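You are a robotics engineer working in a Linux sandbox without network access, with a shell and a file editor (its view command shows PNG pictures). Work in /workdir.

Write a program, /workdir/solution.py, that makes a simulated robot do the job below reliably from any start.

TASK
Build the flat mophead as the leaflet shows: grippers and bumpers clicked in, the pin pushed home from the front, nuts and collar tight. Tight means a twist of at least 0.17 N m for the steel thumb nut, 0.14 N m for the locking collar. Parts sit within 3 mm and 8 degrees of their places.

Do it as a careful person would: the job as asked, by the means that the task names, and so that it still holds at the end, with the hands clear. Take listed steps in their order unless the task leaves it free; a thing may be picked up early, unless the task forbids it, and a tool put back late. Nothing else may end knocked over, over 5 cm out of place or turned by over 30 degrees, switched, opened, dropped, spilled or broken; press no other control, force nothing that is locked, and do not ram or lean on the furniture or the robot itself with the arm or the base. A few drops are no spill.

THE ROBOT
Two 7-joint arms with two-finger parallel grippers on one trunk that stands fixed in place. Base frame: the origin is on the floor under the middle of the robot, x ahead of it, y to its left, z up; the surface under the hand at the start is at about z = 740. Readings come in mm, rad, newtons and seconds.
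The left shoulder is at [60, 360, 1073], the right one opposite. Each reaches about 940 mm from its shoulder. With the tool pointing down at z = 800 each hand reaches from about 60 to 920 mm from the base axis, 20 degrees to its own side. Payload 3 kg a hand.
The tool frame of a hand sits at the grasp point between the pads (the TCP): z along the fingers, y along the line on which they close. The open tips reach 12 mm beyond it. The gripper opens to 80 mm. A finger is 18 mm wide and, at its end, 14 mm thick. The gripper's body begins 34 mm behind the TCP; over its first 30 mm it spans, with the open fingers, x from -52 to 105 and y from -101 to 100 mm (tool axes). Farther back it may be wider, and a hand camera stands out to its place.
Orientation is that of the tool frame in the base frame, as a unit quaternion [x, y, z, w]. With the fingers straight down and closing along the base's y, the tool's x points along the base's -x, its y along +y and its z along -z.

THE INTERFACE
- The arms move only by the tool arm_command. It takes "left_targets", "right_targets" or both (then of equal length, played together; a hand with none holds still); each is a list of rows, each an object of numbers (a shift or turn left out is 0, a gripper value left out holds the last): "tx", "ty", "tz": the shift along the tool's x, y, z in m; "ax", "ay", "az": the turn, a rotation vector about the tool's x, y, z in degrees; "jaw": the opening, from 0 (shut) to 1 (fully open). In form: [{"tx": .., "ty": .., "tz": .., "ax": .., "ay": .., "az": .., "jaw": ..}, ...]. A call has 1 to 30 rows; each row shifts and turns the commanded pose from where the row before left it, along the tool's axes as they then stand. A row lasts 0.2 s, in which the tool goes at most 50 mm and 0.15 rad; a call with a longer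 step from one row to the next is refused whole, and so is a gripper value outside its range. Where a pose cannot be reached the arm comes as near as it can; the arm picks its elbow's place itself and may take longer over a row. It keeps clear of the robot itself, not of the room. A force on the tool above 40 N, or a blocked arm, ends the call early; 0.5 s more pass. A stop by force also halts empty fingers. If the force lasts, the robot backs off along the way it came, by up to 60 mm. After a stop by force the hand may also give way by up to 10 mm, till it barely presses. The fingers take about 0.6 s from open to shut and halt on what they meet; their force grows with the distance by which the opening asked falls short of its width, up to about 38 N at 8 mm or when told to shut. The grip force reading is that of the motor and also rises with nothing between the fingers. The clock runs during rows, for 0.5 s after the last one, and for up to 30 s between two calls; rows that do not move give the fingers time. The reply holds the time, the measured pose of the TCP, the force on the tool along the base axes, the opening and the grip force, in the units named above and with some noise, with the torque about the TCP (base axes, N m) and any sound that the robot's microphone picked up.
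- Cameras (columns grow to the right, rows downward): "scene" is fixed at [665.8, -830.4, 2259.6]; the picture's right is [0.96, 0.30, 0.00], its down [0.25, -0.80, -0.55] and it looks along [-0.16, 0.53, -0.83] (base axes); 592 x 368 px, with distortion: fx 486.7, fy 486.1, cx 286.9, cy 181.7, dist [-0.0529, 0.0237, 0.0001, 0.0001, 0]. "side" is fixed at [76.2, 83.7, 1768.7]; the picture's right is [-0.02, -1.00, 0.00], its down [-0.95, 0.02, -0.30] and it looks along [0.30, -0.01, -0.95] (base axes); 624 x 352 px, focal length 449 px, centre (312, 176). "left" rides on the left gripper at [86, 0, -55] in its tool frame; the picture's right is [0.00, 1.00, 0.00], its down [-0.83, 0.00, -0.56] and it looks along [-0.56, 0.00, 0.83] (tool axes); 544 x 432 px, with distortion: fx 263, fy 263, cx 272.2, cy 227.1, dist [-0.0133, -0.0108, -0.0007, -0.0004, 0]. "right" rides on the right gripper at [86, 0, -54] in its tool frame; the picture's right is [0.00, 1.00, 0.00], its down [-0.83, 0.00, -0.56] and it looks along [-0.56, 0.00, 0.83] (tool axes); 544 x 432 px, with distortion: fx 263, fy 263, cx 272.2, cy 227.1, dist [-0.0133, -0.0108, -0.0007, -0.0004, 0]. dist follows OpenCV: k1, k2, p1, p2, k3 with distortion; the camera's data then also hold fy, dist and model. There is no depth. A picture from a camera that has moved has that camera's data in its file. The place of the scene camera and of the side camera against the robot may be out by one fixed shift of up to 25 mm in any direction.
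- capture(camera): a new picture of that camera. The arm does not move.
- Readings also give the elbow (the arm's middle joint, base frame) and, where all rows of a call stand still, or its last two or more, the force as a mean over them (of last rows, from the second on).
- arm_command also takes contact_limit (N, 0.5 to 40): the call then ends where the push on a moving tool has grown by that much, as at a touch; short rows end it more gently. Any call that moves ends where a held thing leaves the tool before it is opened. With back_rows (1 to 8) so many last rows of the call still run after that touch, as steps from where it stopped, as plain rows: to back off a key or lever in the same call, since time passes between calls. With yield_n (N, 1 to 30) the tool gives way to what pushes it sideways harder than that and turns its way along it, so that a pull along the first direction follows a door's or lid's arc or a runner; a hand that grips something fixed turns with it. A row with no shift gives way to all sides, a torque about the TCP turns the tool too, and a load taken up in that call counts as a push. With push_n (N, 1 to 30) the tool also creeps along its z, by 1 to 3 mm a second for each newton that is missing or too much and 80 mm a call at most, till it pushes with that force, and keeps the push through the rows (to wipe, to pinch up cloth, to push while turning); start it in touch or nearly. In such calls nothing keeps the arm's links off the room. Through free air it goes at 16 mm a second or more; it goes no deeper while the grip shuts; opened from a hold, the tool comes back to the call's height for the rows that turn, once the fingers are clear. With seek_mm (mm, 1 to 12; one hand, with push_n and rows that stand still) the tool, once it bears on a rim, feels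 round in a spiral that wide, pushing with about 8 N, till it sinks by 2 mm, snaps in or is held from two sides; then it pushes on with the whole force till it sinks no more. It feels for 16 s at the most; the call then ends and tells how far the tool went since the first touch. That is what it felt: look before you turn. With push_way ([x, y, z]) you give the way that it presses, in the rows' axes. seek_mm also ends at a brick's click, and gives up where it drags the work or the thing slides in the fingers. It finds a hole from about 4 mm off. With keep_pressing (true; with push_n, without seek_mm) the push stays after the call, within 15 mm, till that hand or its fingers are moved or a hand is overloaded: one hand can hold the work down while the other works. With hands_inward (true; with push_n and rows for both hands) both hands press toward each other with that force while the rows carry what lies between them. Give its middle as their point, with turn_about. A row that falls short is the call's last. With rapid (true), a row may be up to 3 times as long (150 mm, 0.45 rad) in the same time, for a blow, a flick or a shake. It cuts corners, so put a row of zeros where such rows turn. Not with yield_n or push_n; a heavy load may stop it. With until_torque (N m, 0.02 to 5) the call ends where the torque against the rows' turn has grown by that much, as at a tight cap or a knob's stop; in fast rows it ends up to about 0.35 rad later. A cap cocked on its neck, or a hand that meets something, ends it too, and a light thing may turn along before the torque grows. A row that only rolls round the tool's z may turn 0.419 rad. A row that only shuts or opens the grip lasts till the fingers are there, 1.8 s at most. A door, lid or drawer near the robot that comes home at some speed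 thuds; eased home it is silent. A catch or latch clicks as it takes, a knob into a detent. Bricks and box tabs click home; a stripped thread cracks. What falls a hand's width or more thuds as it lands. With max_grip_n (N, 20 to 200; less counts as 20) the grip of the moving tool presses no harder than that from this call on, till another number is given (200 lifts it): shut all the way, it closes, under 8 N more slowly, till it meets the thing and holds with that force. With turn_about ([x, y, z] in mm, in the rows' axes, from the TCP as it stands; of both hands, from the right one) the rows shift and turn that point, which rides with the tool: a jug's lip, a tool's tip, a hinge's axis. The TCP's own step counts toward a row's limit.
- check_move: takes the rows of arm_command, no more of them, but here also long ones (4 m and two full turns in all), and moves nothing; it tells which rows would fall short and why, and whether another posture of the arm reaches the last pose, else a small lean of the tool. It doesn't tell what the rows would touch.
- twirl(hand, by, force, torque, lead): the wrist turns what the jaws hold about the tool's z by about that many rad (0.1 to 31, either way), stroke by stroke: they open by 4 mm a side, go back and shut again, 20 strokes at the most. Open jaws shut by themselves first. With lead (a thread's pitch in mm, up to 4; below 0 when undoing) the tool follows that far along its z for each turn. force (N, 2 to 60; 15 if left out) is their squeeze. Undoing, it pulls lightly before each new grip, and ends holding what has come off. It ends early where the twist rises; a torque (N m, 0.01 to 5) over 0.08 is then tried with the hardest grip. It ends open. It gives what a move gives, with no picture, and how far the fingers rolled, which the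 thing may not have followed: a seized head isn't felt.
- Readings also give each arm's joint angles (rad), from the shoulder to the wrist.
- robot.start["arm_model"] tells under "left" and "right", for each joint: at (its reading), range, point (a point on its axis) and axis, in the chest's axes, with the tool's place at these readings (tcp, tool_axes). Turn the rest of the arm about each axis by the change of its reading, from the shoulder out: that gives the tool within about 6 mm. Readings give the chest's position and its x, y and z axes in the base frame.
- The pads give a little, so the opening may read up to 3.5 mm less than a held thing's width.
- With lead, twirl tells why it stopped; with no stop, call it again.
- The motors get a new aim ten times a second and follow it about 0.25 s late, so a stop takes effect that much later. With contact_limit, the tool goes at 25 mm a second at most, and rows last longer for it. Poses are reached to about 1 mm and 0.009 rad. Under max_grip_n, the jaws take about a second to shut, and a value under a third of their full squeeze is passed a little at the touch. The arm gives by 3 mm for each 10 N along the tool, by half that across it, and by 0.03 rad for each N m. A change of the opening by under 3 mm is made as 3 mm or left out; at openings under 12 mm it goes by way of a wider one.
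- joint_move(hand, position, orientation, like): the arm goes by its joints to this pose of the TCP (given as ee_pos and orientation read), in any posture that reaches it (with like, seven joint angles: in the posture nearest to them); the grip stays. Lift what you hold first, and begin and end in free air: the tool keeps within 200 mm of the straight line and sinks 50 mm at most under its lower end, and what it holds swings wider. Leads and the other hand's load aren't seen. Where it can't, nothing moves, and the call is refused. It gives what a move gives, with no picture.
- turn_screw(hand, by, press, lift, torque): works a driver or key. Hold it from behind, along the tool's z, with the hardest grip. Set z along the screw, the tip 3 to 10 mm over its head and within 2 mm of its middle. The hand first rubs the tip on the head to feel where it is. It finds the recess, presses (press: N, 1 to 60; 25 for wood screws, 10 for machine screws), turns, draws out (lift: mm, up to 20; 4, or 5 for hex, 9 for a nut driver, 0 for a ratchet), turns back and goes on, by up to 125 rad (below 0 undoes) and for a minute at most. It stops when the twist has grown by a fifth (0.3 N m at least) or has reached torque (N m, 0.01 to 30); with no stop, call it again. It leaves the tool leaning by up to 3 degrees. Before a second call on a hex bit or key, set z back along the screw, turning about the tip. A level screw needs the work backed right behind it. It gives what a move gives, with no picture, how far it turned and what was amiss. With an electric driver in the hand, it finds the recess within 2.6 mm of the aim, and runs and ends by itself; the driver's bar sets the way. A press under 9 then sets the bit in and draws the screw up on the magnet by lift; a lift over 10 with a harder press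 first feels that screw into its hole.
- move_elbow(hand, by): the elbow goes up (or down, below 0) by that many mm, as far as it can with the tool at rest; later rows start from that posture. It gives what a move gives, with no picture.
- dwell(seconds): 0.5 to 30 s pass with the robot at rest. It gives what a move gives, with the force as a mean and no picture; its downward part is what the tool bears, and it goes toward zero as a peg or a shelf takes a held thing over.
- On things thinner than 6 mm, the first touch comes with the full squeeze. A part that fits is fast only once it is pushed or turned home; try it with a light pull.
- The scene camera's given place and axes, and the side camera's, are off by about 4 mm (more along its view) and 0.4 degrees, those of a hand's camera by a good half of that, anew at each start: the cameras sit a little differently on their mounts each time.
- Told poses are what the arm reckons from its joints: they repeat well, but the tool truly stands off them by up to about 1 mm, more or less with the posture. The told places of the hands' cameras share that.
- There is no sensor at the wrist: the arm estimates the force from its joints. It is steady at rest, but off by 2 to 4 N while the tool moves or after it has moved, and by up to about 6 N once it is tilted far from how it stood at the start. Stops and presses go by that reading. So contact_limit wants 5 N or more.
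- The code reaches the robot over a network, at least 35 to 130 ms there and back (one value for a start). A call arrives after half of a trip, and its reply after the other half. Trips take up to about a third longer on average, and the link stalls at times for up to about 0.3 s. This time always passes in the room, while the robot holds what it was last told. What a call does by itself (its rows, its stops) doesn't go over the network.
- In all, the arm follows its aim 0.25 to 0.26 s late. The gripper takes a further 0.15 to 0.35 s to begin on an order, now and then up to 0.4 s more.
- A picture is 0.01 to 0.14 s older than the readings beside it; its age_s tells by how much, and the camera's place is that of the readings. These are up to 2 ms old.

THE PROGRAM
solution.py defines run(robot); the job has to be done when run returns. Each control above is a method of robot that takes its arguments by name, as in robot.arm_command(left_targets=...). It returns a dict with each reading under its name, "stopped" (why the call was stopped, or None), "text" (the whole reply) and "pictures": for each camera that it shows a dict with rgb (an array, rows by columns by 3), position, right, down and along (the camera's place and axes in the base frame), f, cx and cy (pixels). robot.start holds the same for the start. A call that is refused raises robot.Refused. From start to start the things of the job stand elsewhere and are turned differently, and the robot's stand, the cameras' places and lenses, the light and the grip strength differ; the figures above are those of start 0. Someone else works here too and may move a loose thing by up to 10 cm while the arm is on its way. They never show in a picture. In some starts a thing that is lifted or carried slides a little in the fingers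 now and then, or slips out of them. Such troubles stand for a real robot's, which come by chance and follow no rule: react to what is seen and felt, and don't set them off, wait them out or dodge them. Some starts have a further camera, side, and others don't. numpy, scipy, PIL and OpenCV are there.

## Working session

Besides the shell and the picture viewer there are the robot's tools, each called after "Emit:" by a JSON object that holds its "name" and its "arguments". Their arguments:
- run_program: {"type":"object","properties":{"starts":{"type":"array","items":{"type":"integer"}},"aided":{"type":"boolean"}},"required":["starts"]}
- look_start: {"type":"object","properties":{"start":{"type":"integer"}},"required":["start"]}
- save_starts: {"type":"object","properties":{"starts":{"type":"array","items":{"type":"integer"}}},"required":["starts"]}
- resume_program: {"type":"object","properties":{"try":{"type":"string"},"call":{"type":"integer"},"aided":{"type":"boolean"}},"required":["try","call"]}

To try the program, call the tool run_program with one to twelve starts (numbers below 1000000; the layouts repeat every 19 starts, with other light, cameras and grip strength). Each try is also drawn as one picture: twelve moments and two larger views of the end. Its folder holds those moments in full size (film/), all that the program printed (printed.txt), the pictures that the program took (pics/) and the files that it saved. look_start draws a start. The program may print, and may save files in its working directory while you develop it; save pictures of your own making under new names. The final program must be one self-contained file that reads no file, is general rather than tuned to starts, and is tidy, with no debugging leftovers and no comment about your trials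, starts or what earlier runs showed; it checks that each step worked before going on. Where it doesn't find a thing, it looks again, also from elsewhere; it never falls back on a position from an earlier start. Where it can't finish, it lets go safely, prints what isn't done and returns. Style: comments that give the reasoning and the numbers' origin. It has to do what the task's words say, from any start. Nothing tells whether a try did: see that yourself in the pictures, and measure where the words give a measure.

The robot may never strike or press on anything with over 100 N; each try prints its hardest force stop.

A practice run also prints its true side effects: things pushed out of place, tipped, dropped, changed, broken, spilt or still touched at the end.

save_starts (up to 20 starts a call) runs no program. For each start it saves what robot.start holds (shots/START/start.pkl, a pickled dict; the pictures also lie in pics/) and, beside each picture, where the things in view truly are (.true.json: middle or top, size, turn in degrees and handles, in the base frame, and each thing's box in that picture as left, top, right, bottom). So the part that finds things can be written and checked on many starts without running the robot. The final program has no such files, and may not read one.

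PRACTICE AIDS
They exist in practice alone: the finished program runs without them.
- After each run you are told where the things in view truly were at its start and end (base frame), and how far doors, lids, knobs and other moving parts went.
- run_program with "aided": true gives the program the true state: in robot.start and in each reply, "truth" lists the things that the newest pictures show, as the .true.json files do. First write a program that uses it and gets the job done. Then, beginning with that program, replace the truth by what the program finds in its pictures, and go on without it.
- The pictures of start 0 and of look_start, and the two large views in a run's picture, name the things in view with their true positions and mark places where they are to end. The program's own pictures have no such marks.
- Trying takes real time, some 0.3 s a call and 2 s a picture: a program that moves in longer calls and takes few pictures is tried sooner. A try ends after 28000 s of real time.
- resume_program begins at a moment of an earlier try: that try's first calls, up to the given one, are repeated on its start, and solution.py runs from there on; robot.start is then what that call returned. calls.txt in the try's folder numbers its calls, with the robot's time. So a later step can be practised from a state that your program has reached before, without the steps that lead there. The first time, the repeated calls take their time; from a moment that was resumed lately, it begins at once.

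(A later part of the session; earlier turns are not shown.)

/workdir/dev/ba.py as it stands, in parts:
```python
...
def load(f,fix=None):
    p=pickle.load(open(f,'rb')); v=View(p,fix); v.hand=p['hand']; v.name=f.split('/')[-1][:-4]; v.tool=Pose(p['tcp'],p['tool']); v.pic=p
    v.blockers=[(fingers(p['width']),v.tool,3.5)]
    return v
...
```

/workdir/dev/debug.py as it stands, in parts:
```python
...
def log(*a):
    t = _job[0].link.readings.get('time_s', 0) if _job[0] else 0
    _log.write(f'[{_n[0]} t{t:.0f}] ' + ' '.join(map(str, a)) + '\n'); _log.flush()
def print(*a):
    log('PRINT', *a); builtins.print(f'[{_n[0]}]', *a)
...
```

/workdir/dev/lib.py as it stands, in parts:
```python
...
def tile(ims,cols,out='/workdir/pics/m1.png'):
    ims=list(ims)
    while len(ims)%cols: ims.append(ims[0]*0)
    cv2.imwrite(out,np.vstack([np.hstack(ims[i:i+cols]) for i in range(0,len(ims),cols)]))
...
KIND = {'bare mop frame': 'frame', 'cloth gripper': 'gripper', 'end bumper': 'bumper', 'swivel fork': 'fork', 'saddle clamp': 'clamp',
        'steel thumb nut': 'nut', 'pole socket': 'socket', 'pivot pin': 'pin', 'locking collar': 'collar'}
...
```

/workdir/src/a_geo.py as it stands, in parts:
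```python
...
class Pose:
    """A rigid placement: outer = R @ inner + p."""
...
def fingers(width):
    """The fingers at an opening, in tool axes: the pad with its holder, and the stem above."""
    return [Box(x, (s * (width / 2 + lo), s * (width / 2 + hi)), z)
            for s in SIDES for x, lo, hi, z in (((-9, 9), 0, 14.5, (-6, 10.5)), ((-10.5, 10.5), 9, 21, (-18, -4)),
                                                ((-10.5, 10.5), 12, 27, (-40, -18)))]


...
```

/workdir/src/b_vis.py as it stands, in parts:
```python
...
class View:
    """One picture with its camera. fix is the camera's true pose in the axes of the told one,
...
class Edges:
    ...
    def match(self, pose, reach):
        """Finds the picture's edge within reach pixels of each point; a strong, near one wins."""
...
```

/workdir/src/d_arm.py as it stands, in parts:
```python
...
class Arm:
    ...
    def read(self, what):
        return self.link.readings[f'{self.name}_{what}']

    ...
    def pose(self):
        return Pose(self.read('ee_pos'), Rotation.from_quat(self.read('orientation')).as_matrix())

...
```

Emit:
{"name": "run_program", "arguments": {"starts": [11], "aided": true}}

```text
start 11: the program ran to its end; ended at 819 s after 501 calls; force stops 0; side effects: head socket is still touched; picture: runs/029_start11/film.png
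truly, at the start (base frame, mm): bare mop frame middle [500.0, 8.0, 766.0], turned -86.0 degrees; saddle clamp middle [613.0, 186.0, 748.0], turned 28.0 degrees; saddle clamp middle [605.0, 82.0, 748.0], turned -60.0 degrees; swivel fork middle [552.0, 406.0, 762.0], turned 141.0 degrees; pole socket middle [658.0, -37.0, 788.0], turned -1.0 degrees; pivot pin middle [388.0, -49.0, 747.0], turned 113.0 degrees; cloth gripper middle [377.0, 309.0, 747.0], turned 91.0 degrees; cloth gripper middle [393.0, 174.0, 747.0], turned 121.0 degrees; cloth gripper middle [456.0, 340.0, 747.0], turned 116.0 degrees; cloth gripper middle [454.0, 268.0, 747.0], turned 112.0 degrees; end bumper middle [600.0, 313.0, 748.0], turned -91.0 degrees; steel thumb nut middle [400.0, -122.0, 747.0], turned 97.0 degrees; end bumper middle [625.0, -303.0, 748.0], turned -105.0 degrees; steel thumb nut middle [416.0, -343.0, 747.0], turned 142.0 degrees; locking collar middle [654.0, -103.0, 751.0], turned 97.0 degrees; pin rest middle [392.0, 10.0, 747.0], turned -90.0 degrees
truly, at the end (base frame, mm): bare mop frame middle [499.0, 7.0, 766.0], turned -86.0 degrees; saddle clamp middle [502.0, -45.0, 766.0], turned -86.0 degrees; saddle clamp middle [496.0, 58.0, 766.0], turned 94.0 degrees; swivel fork middle [500.0, 7.0, 772.0], turned 94.0 degrees; pole socket middle [615.0, 17.0, 848.0], turned -91.0 degrees; pivot pin middle [388.0, -49.0, 747.0], turned 113.0 degrees; cloth gripper middle [483.0, -119.0, 758.0], turned 19.0 degrees; cloth gripper middle [531.0, -116.0, 758.0], turned 63.0 degrees; cloth gripper middle [467.0, 129.0, 758.0], turned 104.0 degrees; cloth gripper middle [515.0, 132.0, 758.0], turned 130.0 degrees; end bumper middle [488.0, 182.0, 758.0], turned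 -86.0 degrees; steel thumb nut middle [503.0, -57.0, 787.0], turned -147.0 degrees; end bumper middle [511.0, -169.0, 758.0], turned -86.0 degrees; steel thumb nut middle [495.0, 70.0, 781.0], turned 171.0 degrees; locking collar middle [654.0, -103.0, 751.0], turned 97.0 degrees; leaflet middle [810.0, -1.0, 873.0], turned -89.0 degrees
[55] slide gripper [-0.84  0.05  0.8 ] [-0.06 -1.2  -0.  ]
[62] Trouble: the left hand was held up: out of reach.
[106] Trouble: the right hand was held up: out of reach.
[149] Trouble: the left hand was held up: out of reach.
[193] Trouble: the right hand was held up: out of reach.
[235] Trouble: the left hand was held up: out of reach.
[340] slide nut [ 0.41 -0.03 -0.94] [-0.08  2.87 -0.  ]
[491] Trouble: the frame is not where it was.
[495] Trouble: a collar is no longer where it was.
[498] Trouble: a collar is no longer where it was.
[501] The hands are not clear: a collar is no longer where it was.
[501] Not done: socket 1 of 1, pin 1 of 1, collar 1 of 1, the last check of the pin.
[501] cpu 91 pics 120
```

```bash
cd /workdir; ls runs/029_start11 | head -8; sed -i 's/np.float64//g' runs/029_start11/log.txt; awk '/^\[(1[6-9]|2[0-9]|3[0-9]|6[0-3]) /' runs/029_start11/log.txt | cut -c1-260
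```

```text
calls.txt
film
film.png
fits.pkl
log.txt
pics
printed.txt
solution.py
[16 t20]   survey R J  (669.4, -124.9, 1035.0; yaw 0.1, lean 20.1) F[ 0.4 -0.7 -0.1] Mz0.14 w79.9 g0.0 
[18 t22]   survey R J  (670.6, -369.2, 1035.8; yaw -0.0, lean 20.1) F[-0.4  1.   0.6] Mz0.2 w79.9 g0.2 
[20 t26]   survey R J  (440.9, -369.5, 1034.8; yaw -0.1, lean 20.1) F[1.  0.6 0.1] Mz0.18 w79.9 g0.0 
[20 t26] SURVEY frame (498.5, 7.5, 740.0; yaw -86.1, lean 0.0) leaf (715.0, -5.0, 740.0; yaw -88.5, lean 0.0) ((305.0), (-492.5), (512.5)) {1: (537.5)} [('socket', (656.5, -36.9, 740.0; yaw 175.4, lean 0.0)), ('fork', (550.6, 406.1, 740.0; yaw 141.3, lean 0.0)
[20 t26]   fix [(array([-3.48, -0.8 ,  4.3 ]), array([-0.31, -0.1 ,  4.87], dtype=float32)), (array([-1.38, -2.47, -5.76]), array([-0.38, -0.13,  4.92], dtype=float32))]
[20 t26] STEP ('gripper', 1)
[20 t26] PLAN gripper ('gripper', (6.1), 'left', 'grasp', (453.5, 267.9, 758.0; yaw -60.0, lean 0.0), 'w', 27.5, 'seat', (-124.0, 24.0, 10.0; yaw -0.0, lean 0.0), 'tool', (514.1, 132.9, 768.0; yaw -41.1, lean 0.0))
[21 t44]   travel<take L J  (453.5, 267.7, 873.0; yaw -60.1, lean 0.1) F[-0.8  0.9  0.4] Mz-0.04 w79.9 g0.0 
[22 t46]   take L 1  (453.5, 267.9, 872.8; yaw -60.0, lean 0.1) F[-1.3  1.   0.5] Mz-0.01 w39.9 g0.1 
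[23 t46]     FIT refit<take gripper (454.1, 268.5, 739.5; yaw -60.0, lean 0.0) share 1.00 n 43 d [-0.24  0.91 -0.47 -0.    0.    0.  ]
[24 t47]   take L 3  (454.1, 268.2, 803.3; yaw -60.0, lean 0.1) F[-1.6 -0.2  0.1] Mz0.07 w39.9 g0.1 
[25 t47]     FIT refit<take gripper (454.3, 268.3, 739.1; yaw -60.0, lean 0.0) share 1.00 n 61 d [ 0.25  0.   -0.89 -0.    0.    0.  ]
[26 t48]   take L 2  (454.7, 268.3, 787.7; yaw -60.0, lean 0.1) F[-2.  -0.5  2.2] Mz0.09 w39.9 g0.0 
[27 t50]   take L 8 {'contact_limit': 8} (454.9, 268.3, 758.8; yaw -60.0, lean 0.4) F[-1.9 -0.2  0.7] Mz0.0 w39.9 g0.0 
[28 t52]   grip<take L 1 {'max_grip_n': 200} (454.9, 268.6, 758.8; yaw -60.0, lean 0.4) F[-1.8 -0.1  0.5] Mz0.0 w27.4 g39.9 
[29 t52]     FIT grip<take gripper (454.6, 269.0, 739.9; yaw -60.0, lean 0.0) share 0.94 n 30 d [-0.43  0.67 -0.11  0.   -0.    0.  ]
[29 t52]     FIT sight_load<grip<take held (455.2, 268.1, 757.5; yaw -60.0, lean 2.6) share 0.97 n 36 d [-0.89 -0.01  1.13 -0.04 -2.22 -0.  ]
[30 t53]   take L 2  (454.6, 268.7, 808.6; yaw -60.0, lean 0.4) F[-1.1 -0.4 -1.6] Mz-0.08 w27.4 g39.6 
[31 t55]   travel<mount L J  (514.8, 132.6, 818.0; yaw -41.2, lean 0.5) F[-1.2  1.3 -0.3] Mz-0.17 w27.4 g40.1 
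[32 t55]   travel<mount L 1  (513.8, 133.1, 817.8; yaw -41.2, lean 0.4) F[-0.9  0.1  0.2] Mz-0.14 w27.4 g40.1 
[33 t55]     FIT sight_load<follow_load<aim<mount held (514.1, 132.8, 817.7; yaw -41.2, lean 0.6) share 0.95 n 35 d [-0.22  0.02  0.13 -0.04 -0.13 -0.  ]
[33 t55]     FIT refit_frame<aim<mount frame (499.7, 7.5, 739.6; yaw -86.2, lean 0.1) share 0.97 n 322 d [ 0.14  1.16 -0.37 -0.01  0.05 -0.11]
[34 t57]   mount L 2  (515.6, 132.1, 782.0; yaw -41.2, lean 0.4) F[-1.7 -0.4  0.9] Mz0.05 w27.4 g40.6 
[35 t57]     FIT sight_load<follow_load<aim<mount held (515.6, 131.7, 781.7; yaw -41.2, lean 0.8) share 1.00 n 38 d [-0.22  0.07  0.2   0.   -0.4  -0.  ]
[35 t57]     FIT refit_frame<aim<mount frame (499.9, 7.5, 739.7; yaw -86.2, lean 0.2) share 0.94 n 258 d [-0.02  0.16 -0.34 -0.15  0.09  0.  ]
[36 t58]   lower<mount L 3  (515.4, 133.4, 775.9; yaw -41.2, lean 0.4) F[-0.6 -1.3  1.7] Mz0.06 w27.4 g40.2 
[37 t60]   lower<mount L 8 {'contact_limit': 5} (516.3, 132.7, 772.2; yaw -41.2, lean 0.4) F[-1.1 -0.2  0.7] Mz-0.06 w27.4 g40.0 stopped in row 5 (left hand): the force on the tool changed by as much as was asked; the commanded pose now lies on the row's line,
[38 t62]   lower<mount L 8 {'push_n': 28, 'seek_mm': 4} (515.0, 133.5, 768.6; yaw -41.1, lean 0.7) F[-3.6 -1.1  2.7] Mz0.05 w27.4 g40.0 the left tool went since the first touch: [-1.3, 0.6, -3.7] | heard: snap | stopped in row 8 (left hand): it sank and bears 
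[39 t64]   let_go<mount L 1  (515.7, 134.1, 768.6; yaw -41.1, lean 0.7) F[-1.8 -1.1 -0.1] Mz0.03 w37.6 g0.0 
[60 t91]   lower<mount L 8 {'push_n': 28} (468.2, 129.4, 767.7; yaw -41.4, lean 1.4) F[-8.4  6.4 27.9] Mz0.03 w27.4 g39.9 heard: snap
[61 t93]   let_go<mount L 1  (468.1, 129.3, 767.7; yaw -41.5, lean 1.2) F[-0.7 -1.   1. ] Mz0.03 w37.6 g0.0 
[62 t94]   mount L 3  (468.2, 129.8, 808.1; yaw -41.5, lean 1.7) F[-0.2 -0.6  0. ] Mz-0.06 w37.6 g0.2 
[62 t94] PRINT Trouble: the left hand was held up: out of reach.
[63 t95]   stand_clear L 1  (468.2, 129.7, 808.1; yaw -41.5, lean 1.7) F[-0.3 -0.6  0.1] Mz-0.06 w43.6 g0.1 
```

```bash
cd /workdir; cat > dev/lg.py <<'EOF'
import sys,re,glob
d=glob.glob(f'/workdir/runs/{int(sys.argv[1]):03d}_*')[0]; a,b=int(sys.argv[2]),int(sys.argv[3]); pat=sys.argv[4] if len(sys.argv)>4 else ''
for l in open(d+'/log.txt'):
    m=re.match(r'\[(\d+) t\d+\] (.*)',l)
    if not m: print(l.rstrip()[:200]); continue
    if a<=int(m[1])<=b and re.search(pat,l):
        s=re.sub(r'np.float64','',m[2]).strip()
        s=re.sub(r'stopped in row (\d+) \(\w+ hand\): ',r'STOP\1 ',s).replace('the force on the tool changed by as much as was asked','touch').replace('the torque grew by the amount asked','torque')
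        s=re.sub(r'; the commanded pose.*','',s); s=re.sub(r'(\w+)<[\w<]+',r'\1',s); s=re.sub(r' +',' ',s)
        s=s.replace('; yaw','').replace(', lean','').replace(',','').replace("'",'').replace('contact_limit','cl').replace('until_torque','ut').replace('max_grip_n','mg').replace('share ','').replace('-0. ','0 ').replace('0. ','0 ')
        s=re.sub(r' g[\d.]+','',s)
        print(m[1],s[:int(sys.argv[5]) if len(sys.argv)>5 else 170])
EOF
python3 dev/lg.py 29 325 400
```

```text
325 mount R 3 (495.7 57.9 822.0 94.5 0.3) F[0.6 0.3 0.5] Mz-0.1 w38.6
326 FIT refit_frame frame (500.4 6.2 738.6 -86.3 0.1) 0.84 n 171 d [ 0.32 -0.43 -1.41 0 -0.14 0.02]
326 FIT inspect clamp (496.6 57.6 757.1 94.9 0.4) 0.76 n 54 d [ 0.01 0.46 -0.36 0.12 0.4 1.2 ]
326 STEP (nut 1)
326 PLAN nut (nut (5.0) right grasp (397.5 -121.1 755.5 75.0 0.0) w 23.8 seat (64.0 0.0 34.5 -0.0 0.0) tool (504.6 -57.6 790.0 93.7 0.0))
327 travel R J (397.1 -121.5 870.2 75.0 0.3) F[ 0.6 -0.3 1.2] Mz-0.06 w38.6
328 travel R 1 (398.5 -120.3 870.7 75.0 0.2) F[0.4 0.1 1. ] Mz-0.04 w38.6
329 take R 1 (398.4 -120.3 870.7 75.2 0.3) F[0.4 0.1 1.5] Mz0.02 w35.6
330 FIT refit nut (400.5 -123.7 739.6 75.0 0.0) 0.89 n 54 d [-1.69 -3.54 -0.41 0 0 0 ]
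331 take R 3 (400.6 -124.0 800.3 74.7 0.3) F[ 1.3 0.4 -0.4] Mz0.14 w35.6
332 FIT refit nut (400.9 -123.6 739.6 75.0 0.0) 0.68 n 57 d [ 0.17 -0.33 -0.41 0 0 0 ]
333 take R 2 (400.5 -123.7 785.4 75.0 0.1) F[0.2 0.9 0.5] Mz0.08 w35.6
334 take R 8 {cl: 8} (400.7 -123.4 756.0 75.0 0.3) F[0.2 0.2 0.1] Mz0.03 w35.6
335 grip R 1 {mg: 200} (400.7 -123.5 756.0 75.0 0.3) F[0.2 0.1 0.1] Mz0.02 w23.8
336 FIT grip nut (401.7 -122.9 738.9 75.0 0.0) 0.62 n 44 d [ 0.94 -0.58 -1.13 0 0 0 ]
336 FIT sight_load held (402.1 -121.1 752.8 75.1 4.0) 0.81 n 63 d [-3.32 0.08 2.77 0.03 -4.07 0 ]
337 take R 2 (400.2 -123.6 806.3 75.0 0.1) F[ 0.2 0.4 -0.2] Mz-0.24 w23.8
338 travel R J (505.6 -59.1 853.1 93.8 0.2) F[ 0.2 -0.1 0.1] Mz-0.13 w23.8
339 travel R 1 (503.8 -59.0 851.7 93.7 0.2) F[0.5 0 0.2] Mz-0.03 w23.8
340 FIT sight_load held (504.9 -60.0 852.4 93.7 2.9) 0.78 n 64 d [ 0.41 -0.03 -0.94 -0.08 2.87 0 ]
340 PRINT slide nut [ 0.41 -0.03 -0.94] [-0.08 2.87 0 ]
340 FIT refit_frame frame (500.4 5.9 738.4 -86.3 0.3) 0.81 n 232 d [ 0.31 -0.05 -1.62 -0.06 -0.28 -0.04]
341 mount R 2 (505.0 -59.0 817.7 93.6 2.7) F[0.4 1.3 0.8] Mz0.11 w23.8
342 FIT sight_load held (506.0 -60.0 816.8 93.8 4.9) 0.74 n 60 d [ 0.35 0.16 0.43 0.07 -2.23 -0.01]
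342 FIT refit_frame frame (500.5 6.1 738.3 -86.3 0.3) 0.87 n 295 d [-0.19 0.1 -1.65 -0.07 -0.27 0.03]
343 lower R 3 (505.3 -58.8 809.7 94.3 2.7) F[0.2 1.8 1.4] Mz0.2 w23.8
344 lower R 9 {cl: 5} (503.9 -58.9 796.3 93.6 2.6) F[0.2 0.6 0.7] Mz0.2 w23.8 STOP9 touch
345 let_go R 1 (503.9 -58.9 796.3 93.6 2.6) F[0.6 0.5 0.6] Mz0.19 w33.7
346 mount R 3 (503.5 -59.1 846.9 93.6 2.8) F[0.6 0 0.7] Mz0.08 w33.7
347 FIT refit_frame frame (500.6 5.4 738.3 -86.3 0.3) 0.87 n 306 d [ 0.7 0.08 -1.73 -0.06 -0.26 -0.03]
347 FIT inspect nut (504.7 -57.8 784.3 93.7 0.3) 0.43 n 36 d [ 0.69 0.01 -0.06 -0.2 0.15 0 ]
348 travel R J (504.9 -58.7 841.6 160.0 0.1) F[ 1. -0.8 -0.2] Mz0.12 w33.7
349 FIT refit_frame frame (501.7 6.1 738.8 -86.2 0.3) 0.93 n 385 d [-0.67 1.12 -1.24 -0.17 -0.28 0.04]
349 FIT screw nut (506.5 -59.0 774.3 -86.2 0.0) 0.32 n 22 d [ 1.35 0.51 -0.22 0 0 0 ]
349 FIT screw nut (504.4 -57.3 778.2 -86.2 0.0) 0.74 n 62 d [-0.56 -1.46 0.43 0 0 0 ]
349 FIT screw nut (506.0 -57.7 780.1 -86.2 0.0) 0.73 n 62 d [-0.06 0.09 -1. 0 0 0 ]
349 FIT screw nut (508.8 -58.6 783.0 -86.2 0.0) 0.68 n 60 d [ 1.08 2.89 -1.37 0 0 0 ]
350 screw R 1 (504.4 -56.7 817.0 159.9 0.2) F[0.8 0 0.7] Mz0.09 w33.7
351 screw R 7 {cl: 8} (504.3 -57.2 791.7 159.9 0.1) F[ 0.2 0.6 -0.2] Mz0.24 w33.7
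352 screw R 1 {mg: 20} (503.9 -57.4 791.5 160.2 0.3) F[0 0.5 0.2] Mz0.21 w23.8
353 screw R 8 {ut: 0.1} (503.8 -57.5 791.2 -0.1 0.4) F[-0.8 -0.8 3. ] Mz0.21 w23.8
354 screw R 9 (504.4 -57.1 791.5 160.9 0.5) F[ 1. -0.7 -0.7] Mz0.11 w32.0
355 screw R 1 {mg: 20} (504.4 -57.4 791.3 160.1 0.4) F[ 1.2 -0.8 -1.1] Mz0.12 w24.4
356 screw R 8 {ut: 0.1} (504.1 -57.6 790.7 75.8 0.3) F[1.1 0.4 0 ] Mz0.21 w24.4 STOP5 torque
357 screw R 9 (503.7 -56.9 790.9 160.2 0.2) F[0.7 0.2 0.8] Mz0.0 w31.4
358 screw R 1 {mg: 200} (503.9 -57.2 790.8 160.0 0.3) F[0.8 0.4 0.6] Mz0.02 w23.8
359 screw R 20 {ut: 0.24} (503.9 -57.2 790.7 143.6 0.2) F[ 0.8 0.5 -0.2] Mz0.23 w23.8 STOP9 torque
360 screw R 21 (503.7 -57.1 790.8 160.2 0.2) F[ 0.9 0.8 -0.6] Mz0.19 w31.7
361 screw R 3 (504.9 -57.4 841.8 160.1 0.3) F[ 1.3 1.7 -0.9] Mz0.01 w31.7
362 FIT refit_frame frame (501.9 6.4 738.6 -86.2 0.3) 0.94 n 385 d [-0.22 0.2 -1.36 -0.12 -0.3 0.04]
362 FIT inspect nut (504.5 -57.1 777.2 -86.2 0.4) 0.76 n 49 d [-0.51 -1.6 2.7 -0.25 -0.3 0 ]
362 STEP (nut 2)
362 PLAN nut (nut (13.4) right grasp (412.9 -342.4 755.5 45.0 0.0) w 23.8 seat (-64.0 0.0 34.5 -0.0 0.0) tool (497.6 70.2 790.0 93.8 0.0))
363 travel R J (412.8 -342.3 870.8 44.7 0.3) F[0.6 0.2 0 ] Mz0.02 w31.7
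364 take R 1 (413.1 -342.1 870.9 44.8 0.3) F[ 0.4 0.2 -0.2] Mz0.03 w35.6
365 FIT refit nut (414.9 -344.8 739.9 45.0 0.0) 0.82 n 50 d [-0.34 -3.09 -0.1 0 0 0 ]
366 take R 3 (414.5 -344.9 800.6 45.3 0.4) F[-1.2 0 -0.1] Mz0.03 w35.6
367 FIT refit nut (415.4 -344.9 739.7 45.0 0.0) 0.66 n 56 d [ 0.29 -0.47 -0.32 0 0 0 ]
368 take R 2 (415.4 -344.6 785.3 44.9 0.2) F[ 0.2 -0.3 0 ] Mz-0.02 w35.6
369 take R 8 {cl: 8} (415.9 -344.6 755.8 44.9 0.3) F[0.5 0.6 0.4] Mz0.24 w35.6
370 grip R 1 {mg: 200} (415.9 -344.5 755.7 44.9 0.3) F[0.5 0.7 0.5] Mz0.24 w23.8
371 FIT grip nut (416.8 -344.7 738.9 45.0 0.0) 0.65 n 47 d [ 1.09 -0.86 -1.07 0 0 0 ]
371 FIT sight_load held (418.3 -343.0 753.0 44.9 3.3) 0.81 n 63 d [-2.84 0.07 2.38 0.05 -3.31 0 ]
372 take R 2 (415.2 -345.0 804.8 44.9 0.3) F[-0.1 0.1 -0.4] Mz-0.07 w23.8
373 travel R J (497.7 70.3 852.9 93.5 0.4) F[ 1.9 -0.6 0 ] Mz0.04 w23.8
374 travel R 1 (497.9 70.0 852.5 94.0 0.3) F[ 1.4 -0.6 -0.3] Mz0.05 w23.8
375 FIT sight_load held (498.9 69.2 852.7 94.0 2.2) 0.85 n 68 d [ 0.29 -0.07 -0.7 0 2.12 0 ]
375 FIT refit_frame frame (500.4 5.5 738.1 -86.5 0.2) 0.94 n 152 d [ 0.8 -1.53 -1.93 -0.02 -0.15 -0.25]
376 mount R 2 (496.1 68.3 817.0 93.5 0.3) F[0.5 0.7 1. ] Mz0.15 w23.8
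377 FIT sight_load held (496.9 67.2 817.2 93.5 0.3) 0.81 n 67 d [ 0.55 -0.07 -0.28 0.08 -0.25 0.01]
377 FIT refit_frame frame (500.8 5.6 739.1 -86.3 0.2) 0.92 n 56 d [-0.08 0.45 -0.93 -0.05 -0.21 0.19]
378 lower R 3 (496.9 69.1 810.5 93.5 0.3) F[0.3 0.1 0.9] Mz0.25 w23.8
379 lower R 10 {cl: 5} (496.8 69.2 796.2 93.5 0.3) F[-1. 1.8 -0.7] Mz0.35 w23.8
380 let_go R 1 (496.8 69.2 796.2 93.5 0.3) F[0.5 0.3 0.4] Mz0.34 w33.7
381 mount R 3 (496.8 68.7 846.2 93.5 0.3) F[-0.2 0.5 -0.4] Mz-0.07 w33.7
382 FIT refit_frame frame (501.8 4.5 737.9 -86.4 0.0) 0.93 n 203 d [ 1.16 0.9 -2.1 -0.03 -0.03 -0.14]
382 FIT inspect nut (497.8 67.8 780.3 93.6 0.3) 0.76 n 64 d [-0.52 0.09 -4.05 0.26 -0.02 0 ]
383 park R 1 (496.8 68.8 846.1 93.5 0.3) F[-0.3 0.5 -0.5] Mz-0.07 w33.7
384 park R J (440.2 -370.5 1035.1 0.1 19.8) F[ 0.5 -0.5 0.2] Mz0.2 w33.7
385 travel L J (498.0 68.5 841.7 0.1 0.0) F[-0.5 1.5 1.8] Mz0.04 w38.6
386 screw L 1 (498.1 68.0 841.2 0.1 0.0) F[-0.9 0.5 2.9] Mz0.05 w33.7
387 FIT refit_frame frame (500.7 6.2 739.0 -86.3 0.2) 0.95 n 255 d [-1.8 -1.05 -1.04 0.03 0.19 0.16]
387 FIT screw nut (495.1 71.7 774.2 -86.3 0.0) 0.37 n 29 d [-1.69 -1.22 -0.29 0 0 0 ]
387 FIT screw nut (497.4 70.2 779.0 -86.3 0.0) 0.78 n 71 d [-0.07 0.93 1.18 0 0 0 ]
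387 FIT screw nut (495.7 70.1 780.8 -86.3 0.0) 0.70 n 65 d [-0.08 -0.79 -0.28 0 0 0 ]
387 FIT screw nut (494.2 70.1 782.5 -86.3 0.0) 0.74 n 70 d [-0.15 -2.28 -1.93 0 0 0 ]
388 screw L 1 (497.0 70.4 817.5 0.1 0.0) F[-0.8 0 1.4] Mz0.1 w33.7
389 screw L 7 {cl: 8} (498.1 70.1 791.2 -0.5 0.1) F[-1.4 -0.2 3. ] Mz0.23 w33.7
390 screw L 1 {mg: 20} (498.2 70.3 791.3 -0.5 0.1) F[-1.1 -0.4 2.7] Mz0.2 w23.8
391 screw L 8 {ut: 0.1} (496.9 70.8 790.9 -160.5 0.1) F[-5.3 -0.1 4. ] Mz0.16 w23.8
392 screw L 9 (498.3 70.9 791.1 0.9 0.3) F[-0.6 -0.1 1.9] Mz0.09 w32.0
393 screw L 1 {mg: 20} (498.0 70.7 790.9 0.2 0.1) F[-0.8 -0.7 2.4] Mz0.04 w24.4
394 screw L 8 {ut: 0.1} (498.1 70.0 790.6 -159.9 0.1) F[-0.4 0.6 1.7] Mz0.08 w24.4
395 screw L 9 (498.3 70.1 791.1 0.3 0.4) F[-1.9 0.1 1.9] Mz0.06 w31.4
396 screw L 1 {mg: 20} (498.1 70.0 791.1 -0.0 0.2) F[-1.1 0.8 2.3] Mz0.09 w24.4
397 screw L 8 {ut: 0.1} (497.0 70.0 790.7 -160.1 0.0) F[-3.6 -2.1 2.2] Mz0.11 w24.4
398 screw L 9 (497.8 70.5 791.2 0.8 0.2) F[-1.2 -0.9 0.4] Mz0.03 w32.3
399 screw L 1 {mg: 20} (497.9 70.5 791.2 -0.0 0.2) F[-1.8 -0.4 0.5] Mz0.01 w23.8
400 screw L 8 {ut: 0.1} (497.4 70.4 790.7 -160.1 0.3) F[-3.1 -1.9 3.6] Mz0.07 w23.8
```

```bash
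cd /workdir; python3 dev/lg.py 29 401 475 'until_torque|FIT|PRINT|PLAN' ; python3 dev/lg.py 29 476 492
```

```text
403 screw L 8 {ut: 0.1} (497.0 70.2 790.9 -160.2 0.2) F[-2.6 -1.4 4.6] Mz0.08 w24.4
406 screw L 8 {ut: 0.1} (497.4 70.2 791.0 -54.3 0.3) F[-2. -0.2 1.1] Mz0.09 w24.4 STOP4 torque
409 screw L 20 {ut: 0.24} (497.4 70.2 790.9 -40.1 0.1) F[-1. 0 1.7] Mz0.18 w24.1
412 screw L 8 {ut: 0.1} (497.3 70.4 790.9 -29.1 0.5) F[-0.6 -2.6 1.6] Mz0.06 w23.8 STOP3 torque
415 screw L 20 {ut: 0.24} (497.5 70.5 791.0 -40.0 0.5) F[-1.1 -0.4 1.7] Mz0.09 w23.8
418 screw L 8 {ut: 0.1} (497.1 70.7 790.9 -18.5 0.3) F[-1.1 -0.2 1.4] Mz0.05 w24.4 STOP3 torque
421 screw L 20 {ut: 0.24} (497.1 70.7 790.7 -39.7 0.5) F[-1.6 -0.4 1.4] Mz0.03 w23.8
424 screw L 8 {ut: 0.1} (497.1 70.7 790.5 -40.9 0.2) F[-0.7 0.3 2.2] Mz0.07 w24.1 STOP3 torque
427 screw L 20 {ut: 0.24} (496.8 71.1 790.4 -40.1 0.1) F[-1.4 0 1.5] Mz0.07 w24.1
430 screw L 8 {ut: 0.1} (496.9 70.6 790.1 -160.5 0.4) F[-1.3 -0.2 1.5] Mz0.01 w23.8
433 screw L 8 {ut: 0.1} (496.8 70.8 790.9 -159.3 0.4) F[-1.6 0.6 4.2] Mz0.11 w24.1
436 screw L 8 {ut: 0.1} (496.8 70.8 790.9 -96.8 0.3) F[-0.4 0.5 2.3] Mz0.16 w24.4 STOP6 torque
439 screw L 20 {ut: 0.24} (497.1 70.8 791.3 -40.1 0.3) F[-0.7 -0.9 2. ] Mz0.01 w23.8
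442 screw L 8 {ut: 0.1} (496.6 70.8 791.2 -19.3 0.3) F[-1.6 1.5 1.1] Mz0.16 w23.8 STOP3 torque
445 screw L 20 {ut: 0.24} (496.8 70.9 791.1 -39.6 0.2) F[-1.4 -0.2 0.9] Mz0.0 w23.8
448 screw L 8 {ut: 0.1} (496.2 70.8 791.3 -37.5 0.4) F[-0.7 -1.1 1.4] Mz0.09 w23.8 STOP4 torque
451 screw L 20 {ut: 0.24} (496.3 70.8 791.1 -40.0 0.3) F[-1.5 0.9 1.7] Mz-0.03 w23.8
454 screw L 8 {ut: 0.1} (496.3 70.7 790.7 -32.0 0.6) F[-1.1 1. 1.3] Mz0.14 w24.4 STOP3 torque
457 screw L 20 {ut: 0.24} (496.1 70.6 790.8 -39.6 0.6) F[-1. 1. 1.6] Mz0.14 w23.8
460 screw L 8 {ut: 0.1} (495.7 70.3 790.5 -6.8 0.5) F[-1.7 -2. 1.6] Mz0.14 w23.8 STOP2 torque
463 screw L 20 {ut: 0.24} (496.0 69.9 790.5 -40.2 0.4) F[-0.7 -0.4 2.4] Mz0.23 w23.8
466 screw L 8 {ut: 0.1} (495.2 70.6 790.2 -160.4 0.7) F[-3.6 -3.3 1.9] Mz0.09 w24.4
469 screw L 8 {ut: 0.1} (496.1 70.9 790.4 -159.7 0.5) F[-1.4 0.6 3.4] Mz0.06 w23.8
472 screw L 8 {ut: 0.1} (495.4 71.0 790.4 -49.9 0.3) F[-1.6 2.2 1.7] Mz0.02 w23.8 STOP4 torque
475 screw L 20 {ut: 0.24} (496.1 70.6 790.8 -0.6 0.2) F[-0.8 0.3 2.4] Mz-0.14 w23.8 STOP2 torque
476 screw L 21 (496.1 70.5 790.8 0.5 0.2) F[-0.8 -0.6 1.7] Mz-0.02 w31.7
477 screw L 3 (497.0 70.4 841.8 -0.0 0.2) F[-1.5 -0.8 -0.2] Mz0.17 w31.7
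478 FIT refit_frame frame (499.9 6.2 739.2 -86.2 0.1) 0.95 n 247 d [-0.05 -0.72 -0.77 0.07 0.11 0.05]
478 FIT inspect nut (495.9 70.2 774.1 -86.2 0.4) 0.87 n 61 d [-0.14 0.24 -0.42 0.43 0.09 0 ]
478 STEP (socket 1)
478 PLAN socket (socket (1.4) left grasp (656.1 -36.8 812.0 -1.8 0.0) w 31.7 seat (0.0 0.0 28.5 -0.0 0.0) tool (499.9 6.2 840.5 -86.2 0.0))
479 travel L J (656.3 -37.1 926.8 -1.9 0.3) F[-3.2 1.8 0.8] Mz0.0 w31.7
480 take L 1 (656.3 -37.0 926.6 -1.9 0.3) F[-3.2 1.9 0.8] Mz-0.01 w43.6
481 FIT refit socket (657.9 -37.5 740.3 -0.3 0.0) 0.84 n 68 d [ 1.85 -0.62 0.27 0 0 1.49]
481 FIT refit socket (657.9 -37.4 740.3 0.6 0.0) 0.84 n 69 d [ 1.27 -1.43 0.3 0 0 -27.59]
481 FIT refit socket (658.0 -37.5 740.2 59.1 0.0) 0.72 n 54 d [ 0.43 -1.99 0.17 0 0 0.9 ]
481 FIT refit socket (658.0 -37.5 740.1 86.9 0.0) 0.73 n 57 d [-0.65 -1.97 0.12 0 0 -1.31]
481 FIT refit socket (658.0 -37.5 740.2 124.1 0.0) 0.75 n 57 d [-1.48 -1.33 0.23 0 0 5.92]
481 FIT refit socket (658.1 -37.5 740.0 146.0 0.0) 0.72 n 55 d [-2.13 -0.45 -0.04 0 0 -2.15]
482 take L 3 (657.9 -37.7 857.3 -0.0 0.3) F[-1.9 0.9 1.9] Mz0.15 w43.6
483 FIT refit socket (658.2 -37.2 740.1 -0.7 0.0) 0.92 n 105 d [ 0.29 0.24 0.09 0 0 -0.42]
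483 FIT refit socket (658.4 -37.2 739.9 18.7 0.0) 0.73 n 82 d [ 0.56 -0.04 -0.07 0 0 -10.96]
483 FIT refit socket (658.7 -37.2 739.7 59.3 0.0) 0.70 n 83 d [ 0.58 -0.56 -0.26 0 0 -0.36]
483 FIT refit socket (658.5 -37.2 739.9 80.6 0.0) 0.74 n 94 d [ 0.24 -0.61 -0.11 0 0 -9.1 ]
483 FIT refit socket (658.4 -37.2 739.9 126.6 0.0) 0.71 n 83 d [-0.04 -0.52 -0.06 0 0 6.92]
483 FIT refit socket (658.7 -37.2 739.7 151.1 0.0) 0.79 n 90 d [-0.54 -0.57 -0.25 0 0 1.37]
484 take L 2 (658.6 -37.2 842.5 -1.0 0.1) F[-0.8 -0.9 2.2] Mz0.19 w43.6
485 take L 8 {cl: 8} (658.5 -36.8 811.7 -0.5 0.1) F[-1.2 0.4 3.6] Mz0.24 w43.6
486 grip L 1 {mg: 200} (658.5 -36.8 811.9 -0.5 0.1) F[-1.2 0.5 3.4] Mz0.22 w31.7
487 FIT grip socket (658.1 -37.4 740.4 0.2 0.0) 0.92 n 87 d [-0.09 -0.23 0.39 0 0 0.95]
487 FIT sight_load held (658.9 -36.9 811.5 -0.9 0.4) 0.92 n 133 d [-0.29 0.14 0.27 0.27 0.12 0.37]
488 take L 2 (658.5 -37.1 861.6 -0.5 0.1) F[-2.1 0 0.6] Mz0.11 w31.7
489 travel L J (499.9 5.1 911.3 -86.7 0.2) F[-1.1 -0.8 -0.1] Mz0.16 w31.7
490 travel L 1 (500.8 6.1 911.5 -87.2 0.2) F[-0.8 -1. -0.1] Mz0.14 w31.7
491 FIT sight_load held (500.5 6.3 911.7 -87.3 0.1) 0.87 n 128 d [ 0.1 -0.02 -0.14 -0.05 -0.06 0.14]
491 FIT refit_frame frame (499.9 7.3 740.0 -86.3 0.0) 0.00 n 0 d [-1.05 0 -0.01 0 0 -0.12]
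491 PRINT Trouble: the frame is not where it was.
492 stand_clear L 1 {cl: 15} (500.7 6.1 911.5 -87.2 0.2) F[-0.8 -1. -0.1] Mz0.12 w31.7
```

```bash
cd /workdir; cat >> dev/lib.py <<'EOF'
def rundir(r): return glob.glob(f'/workdir/runs/{int(r):03d}_*')[0]
def runview(r,n):
    rgb,p,R,focal,centre,dist,tp,tR,w,tint,name,k,who=pickle.load(open(f'{rundir(r)}/v{n:04d}.pkl','rb'))
    v=View(dict(rgb=cv2.imdecode(rgb,1),position=p,right=R[:,0],down=R[:,1],along=R[:,2],f=focal[0],fy=focal[1],cx=centre[0],cy=centre[1],dist=dist),tint=tint)
    v.tool=Pose(tp,tR); v.hand=[(fingers(w),v.tool,1.5)]; v.who=who; v.name=name; v.w=w; return v
def runtruth(r,n,kind=None):
    T=pickle.load(open(f'{rundir(r)}/truth{n:04d}.pkl','rb')); return [t for t in T if kind is None or KIND.get(t['name'],t['name'])==kind]
def zoom(v,box,size=420,marks=(),name='',gamma=0.7):
    lo,hi=np.array(box[:2]),np.array(box[2:]); scale=size/max(hi-lo)
    im=(255*(v.rgb[lo[1]:hi[1],lo[0]:hi[0],::-1]/255.)**gamma).astype(np.uint8)
    im=cv2.resize(im,None,fx=scale,fy=scale,interpolation=cv2.INTER_CUBIC)
    for px,ws in marks:
        for p,w in zip(px,ws):
            q=(p-lo+0.5)*scale-0.5; cv2.circle(im,tuple((q*4).round().astype(int)),4,(0,255,0) if w>0.3 else (0,0,255),-1,cv2.LINE_AA,2)
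    im=cv2.rotate(im,cv2.ROTATE_180); o=np.zeros((size+2,size+2,3),np.uint8); o[:im.shape[0],:im.shape[1]]=im
    cv2.putText(o,name,(3,12),0,0.45,(255,255,255),1); return o
EOF
cat > dev/see.py <<'EOF'
# see.py run "n[:kind],..." [box|full] [size] [cols]
exec(open('/workdir/dev/lib.py').read())
r=sys.argv[1]; ims=[]
F=pickle.load(open(rundir(r)+'/fits.pkl','rb')) if os.path.exists(rundir(r)+'/fits.pkl') else []
size=int(sys.argv[4]) if len(sys.argv)>4 else 420
for item in sys.argv[2].split(','):
    n,_,kind=item.partition(':'); n=int(n); v=runview(r,n)
    fs=[f for f in F if f[0]==n and kind and (kind=='all' or f[1]==kind)]
    if kind!='all' and fs: fs=[max(fs,key=lambda f:f[5])]
    marks=[m for f in fs for m in f[6]]
    b=sys.argv[3] if len(sys.argv)>3 else 'auto'
    if b=='auto' and marks:
        px=np.vstack([m[0] for m in marks]); box=np.r_[np.maximum(px.min(0)-25,0),np.minimum(px.max(0)+25,v.size)].astype(int)
    else: box=(0,0,544,432) if b in('full','auto') else eval(b)
    ims.append(zoom(v,box,size,marks,f'{n} {v.who[:25]}'))
tile(ims,int(sys.argv[5]) if len(sys.argv)>5 else min(3,len(ims)))
EOF
python3 dev/see.py 29 332:nut,336,336:nut,340,347,349 "(202,230,342,370)"
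```

```text
(no output)
```

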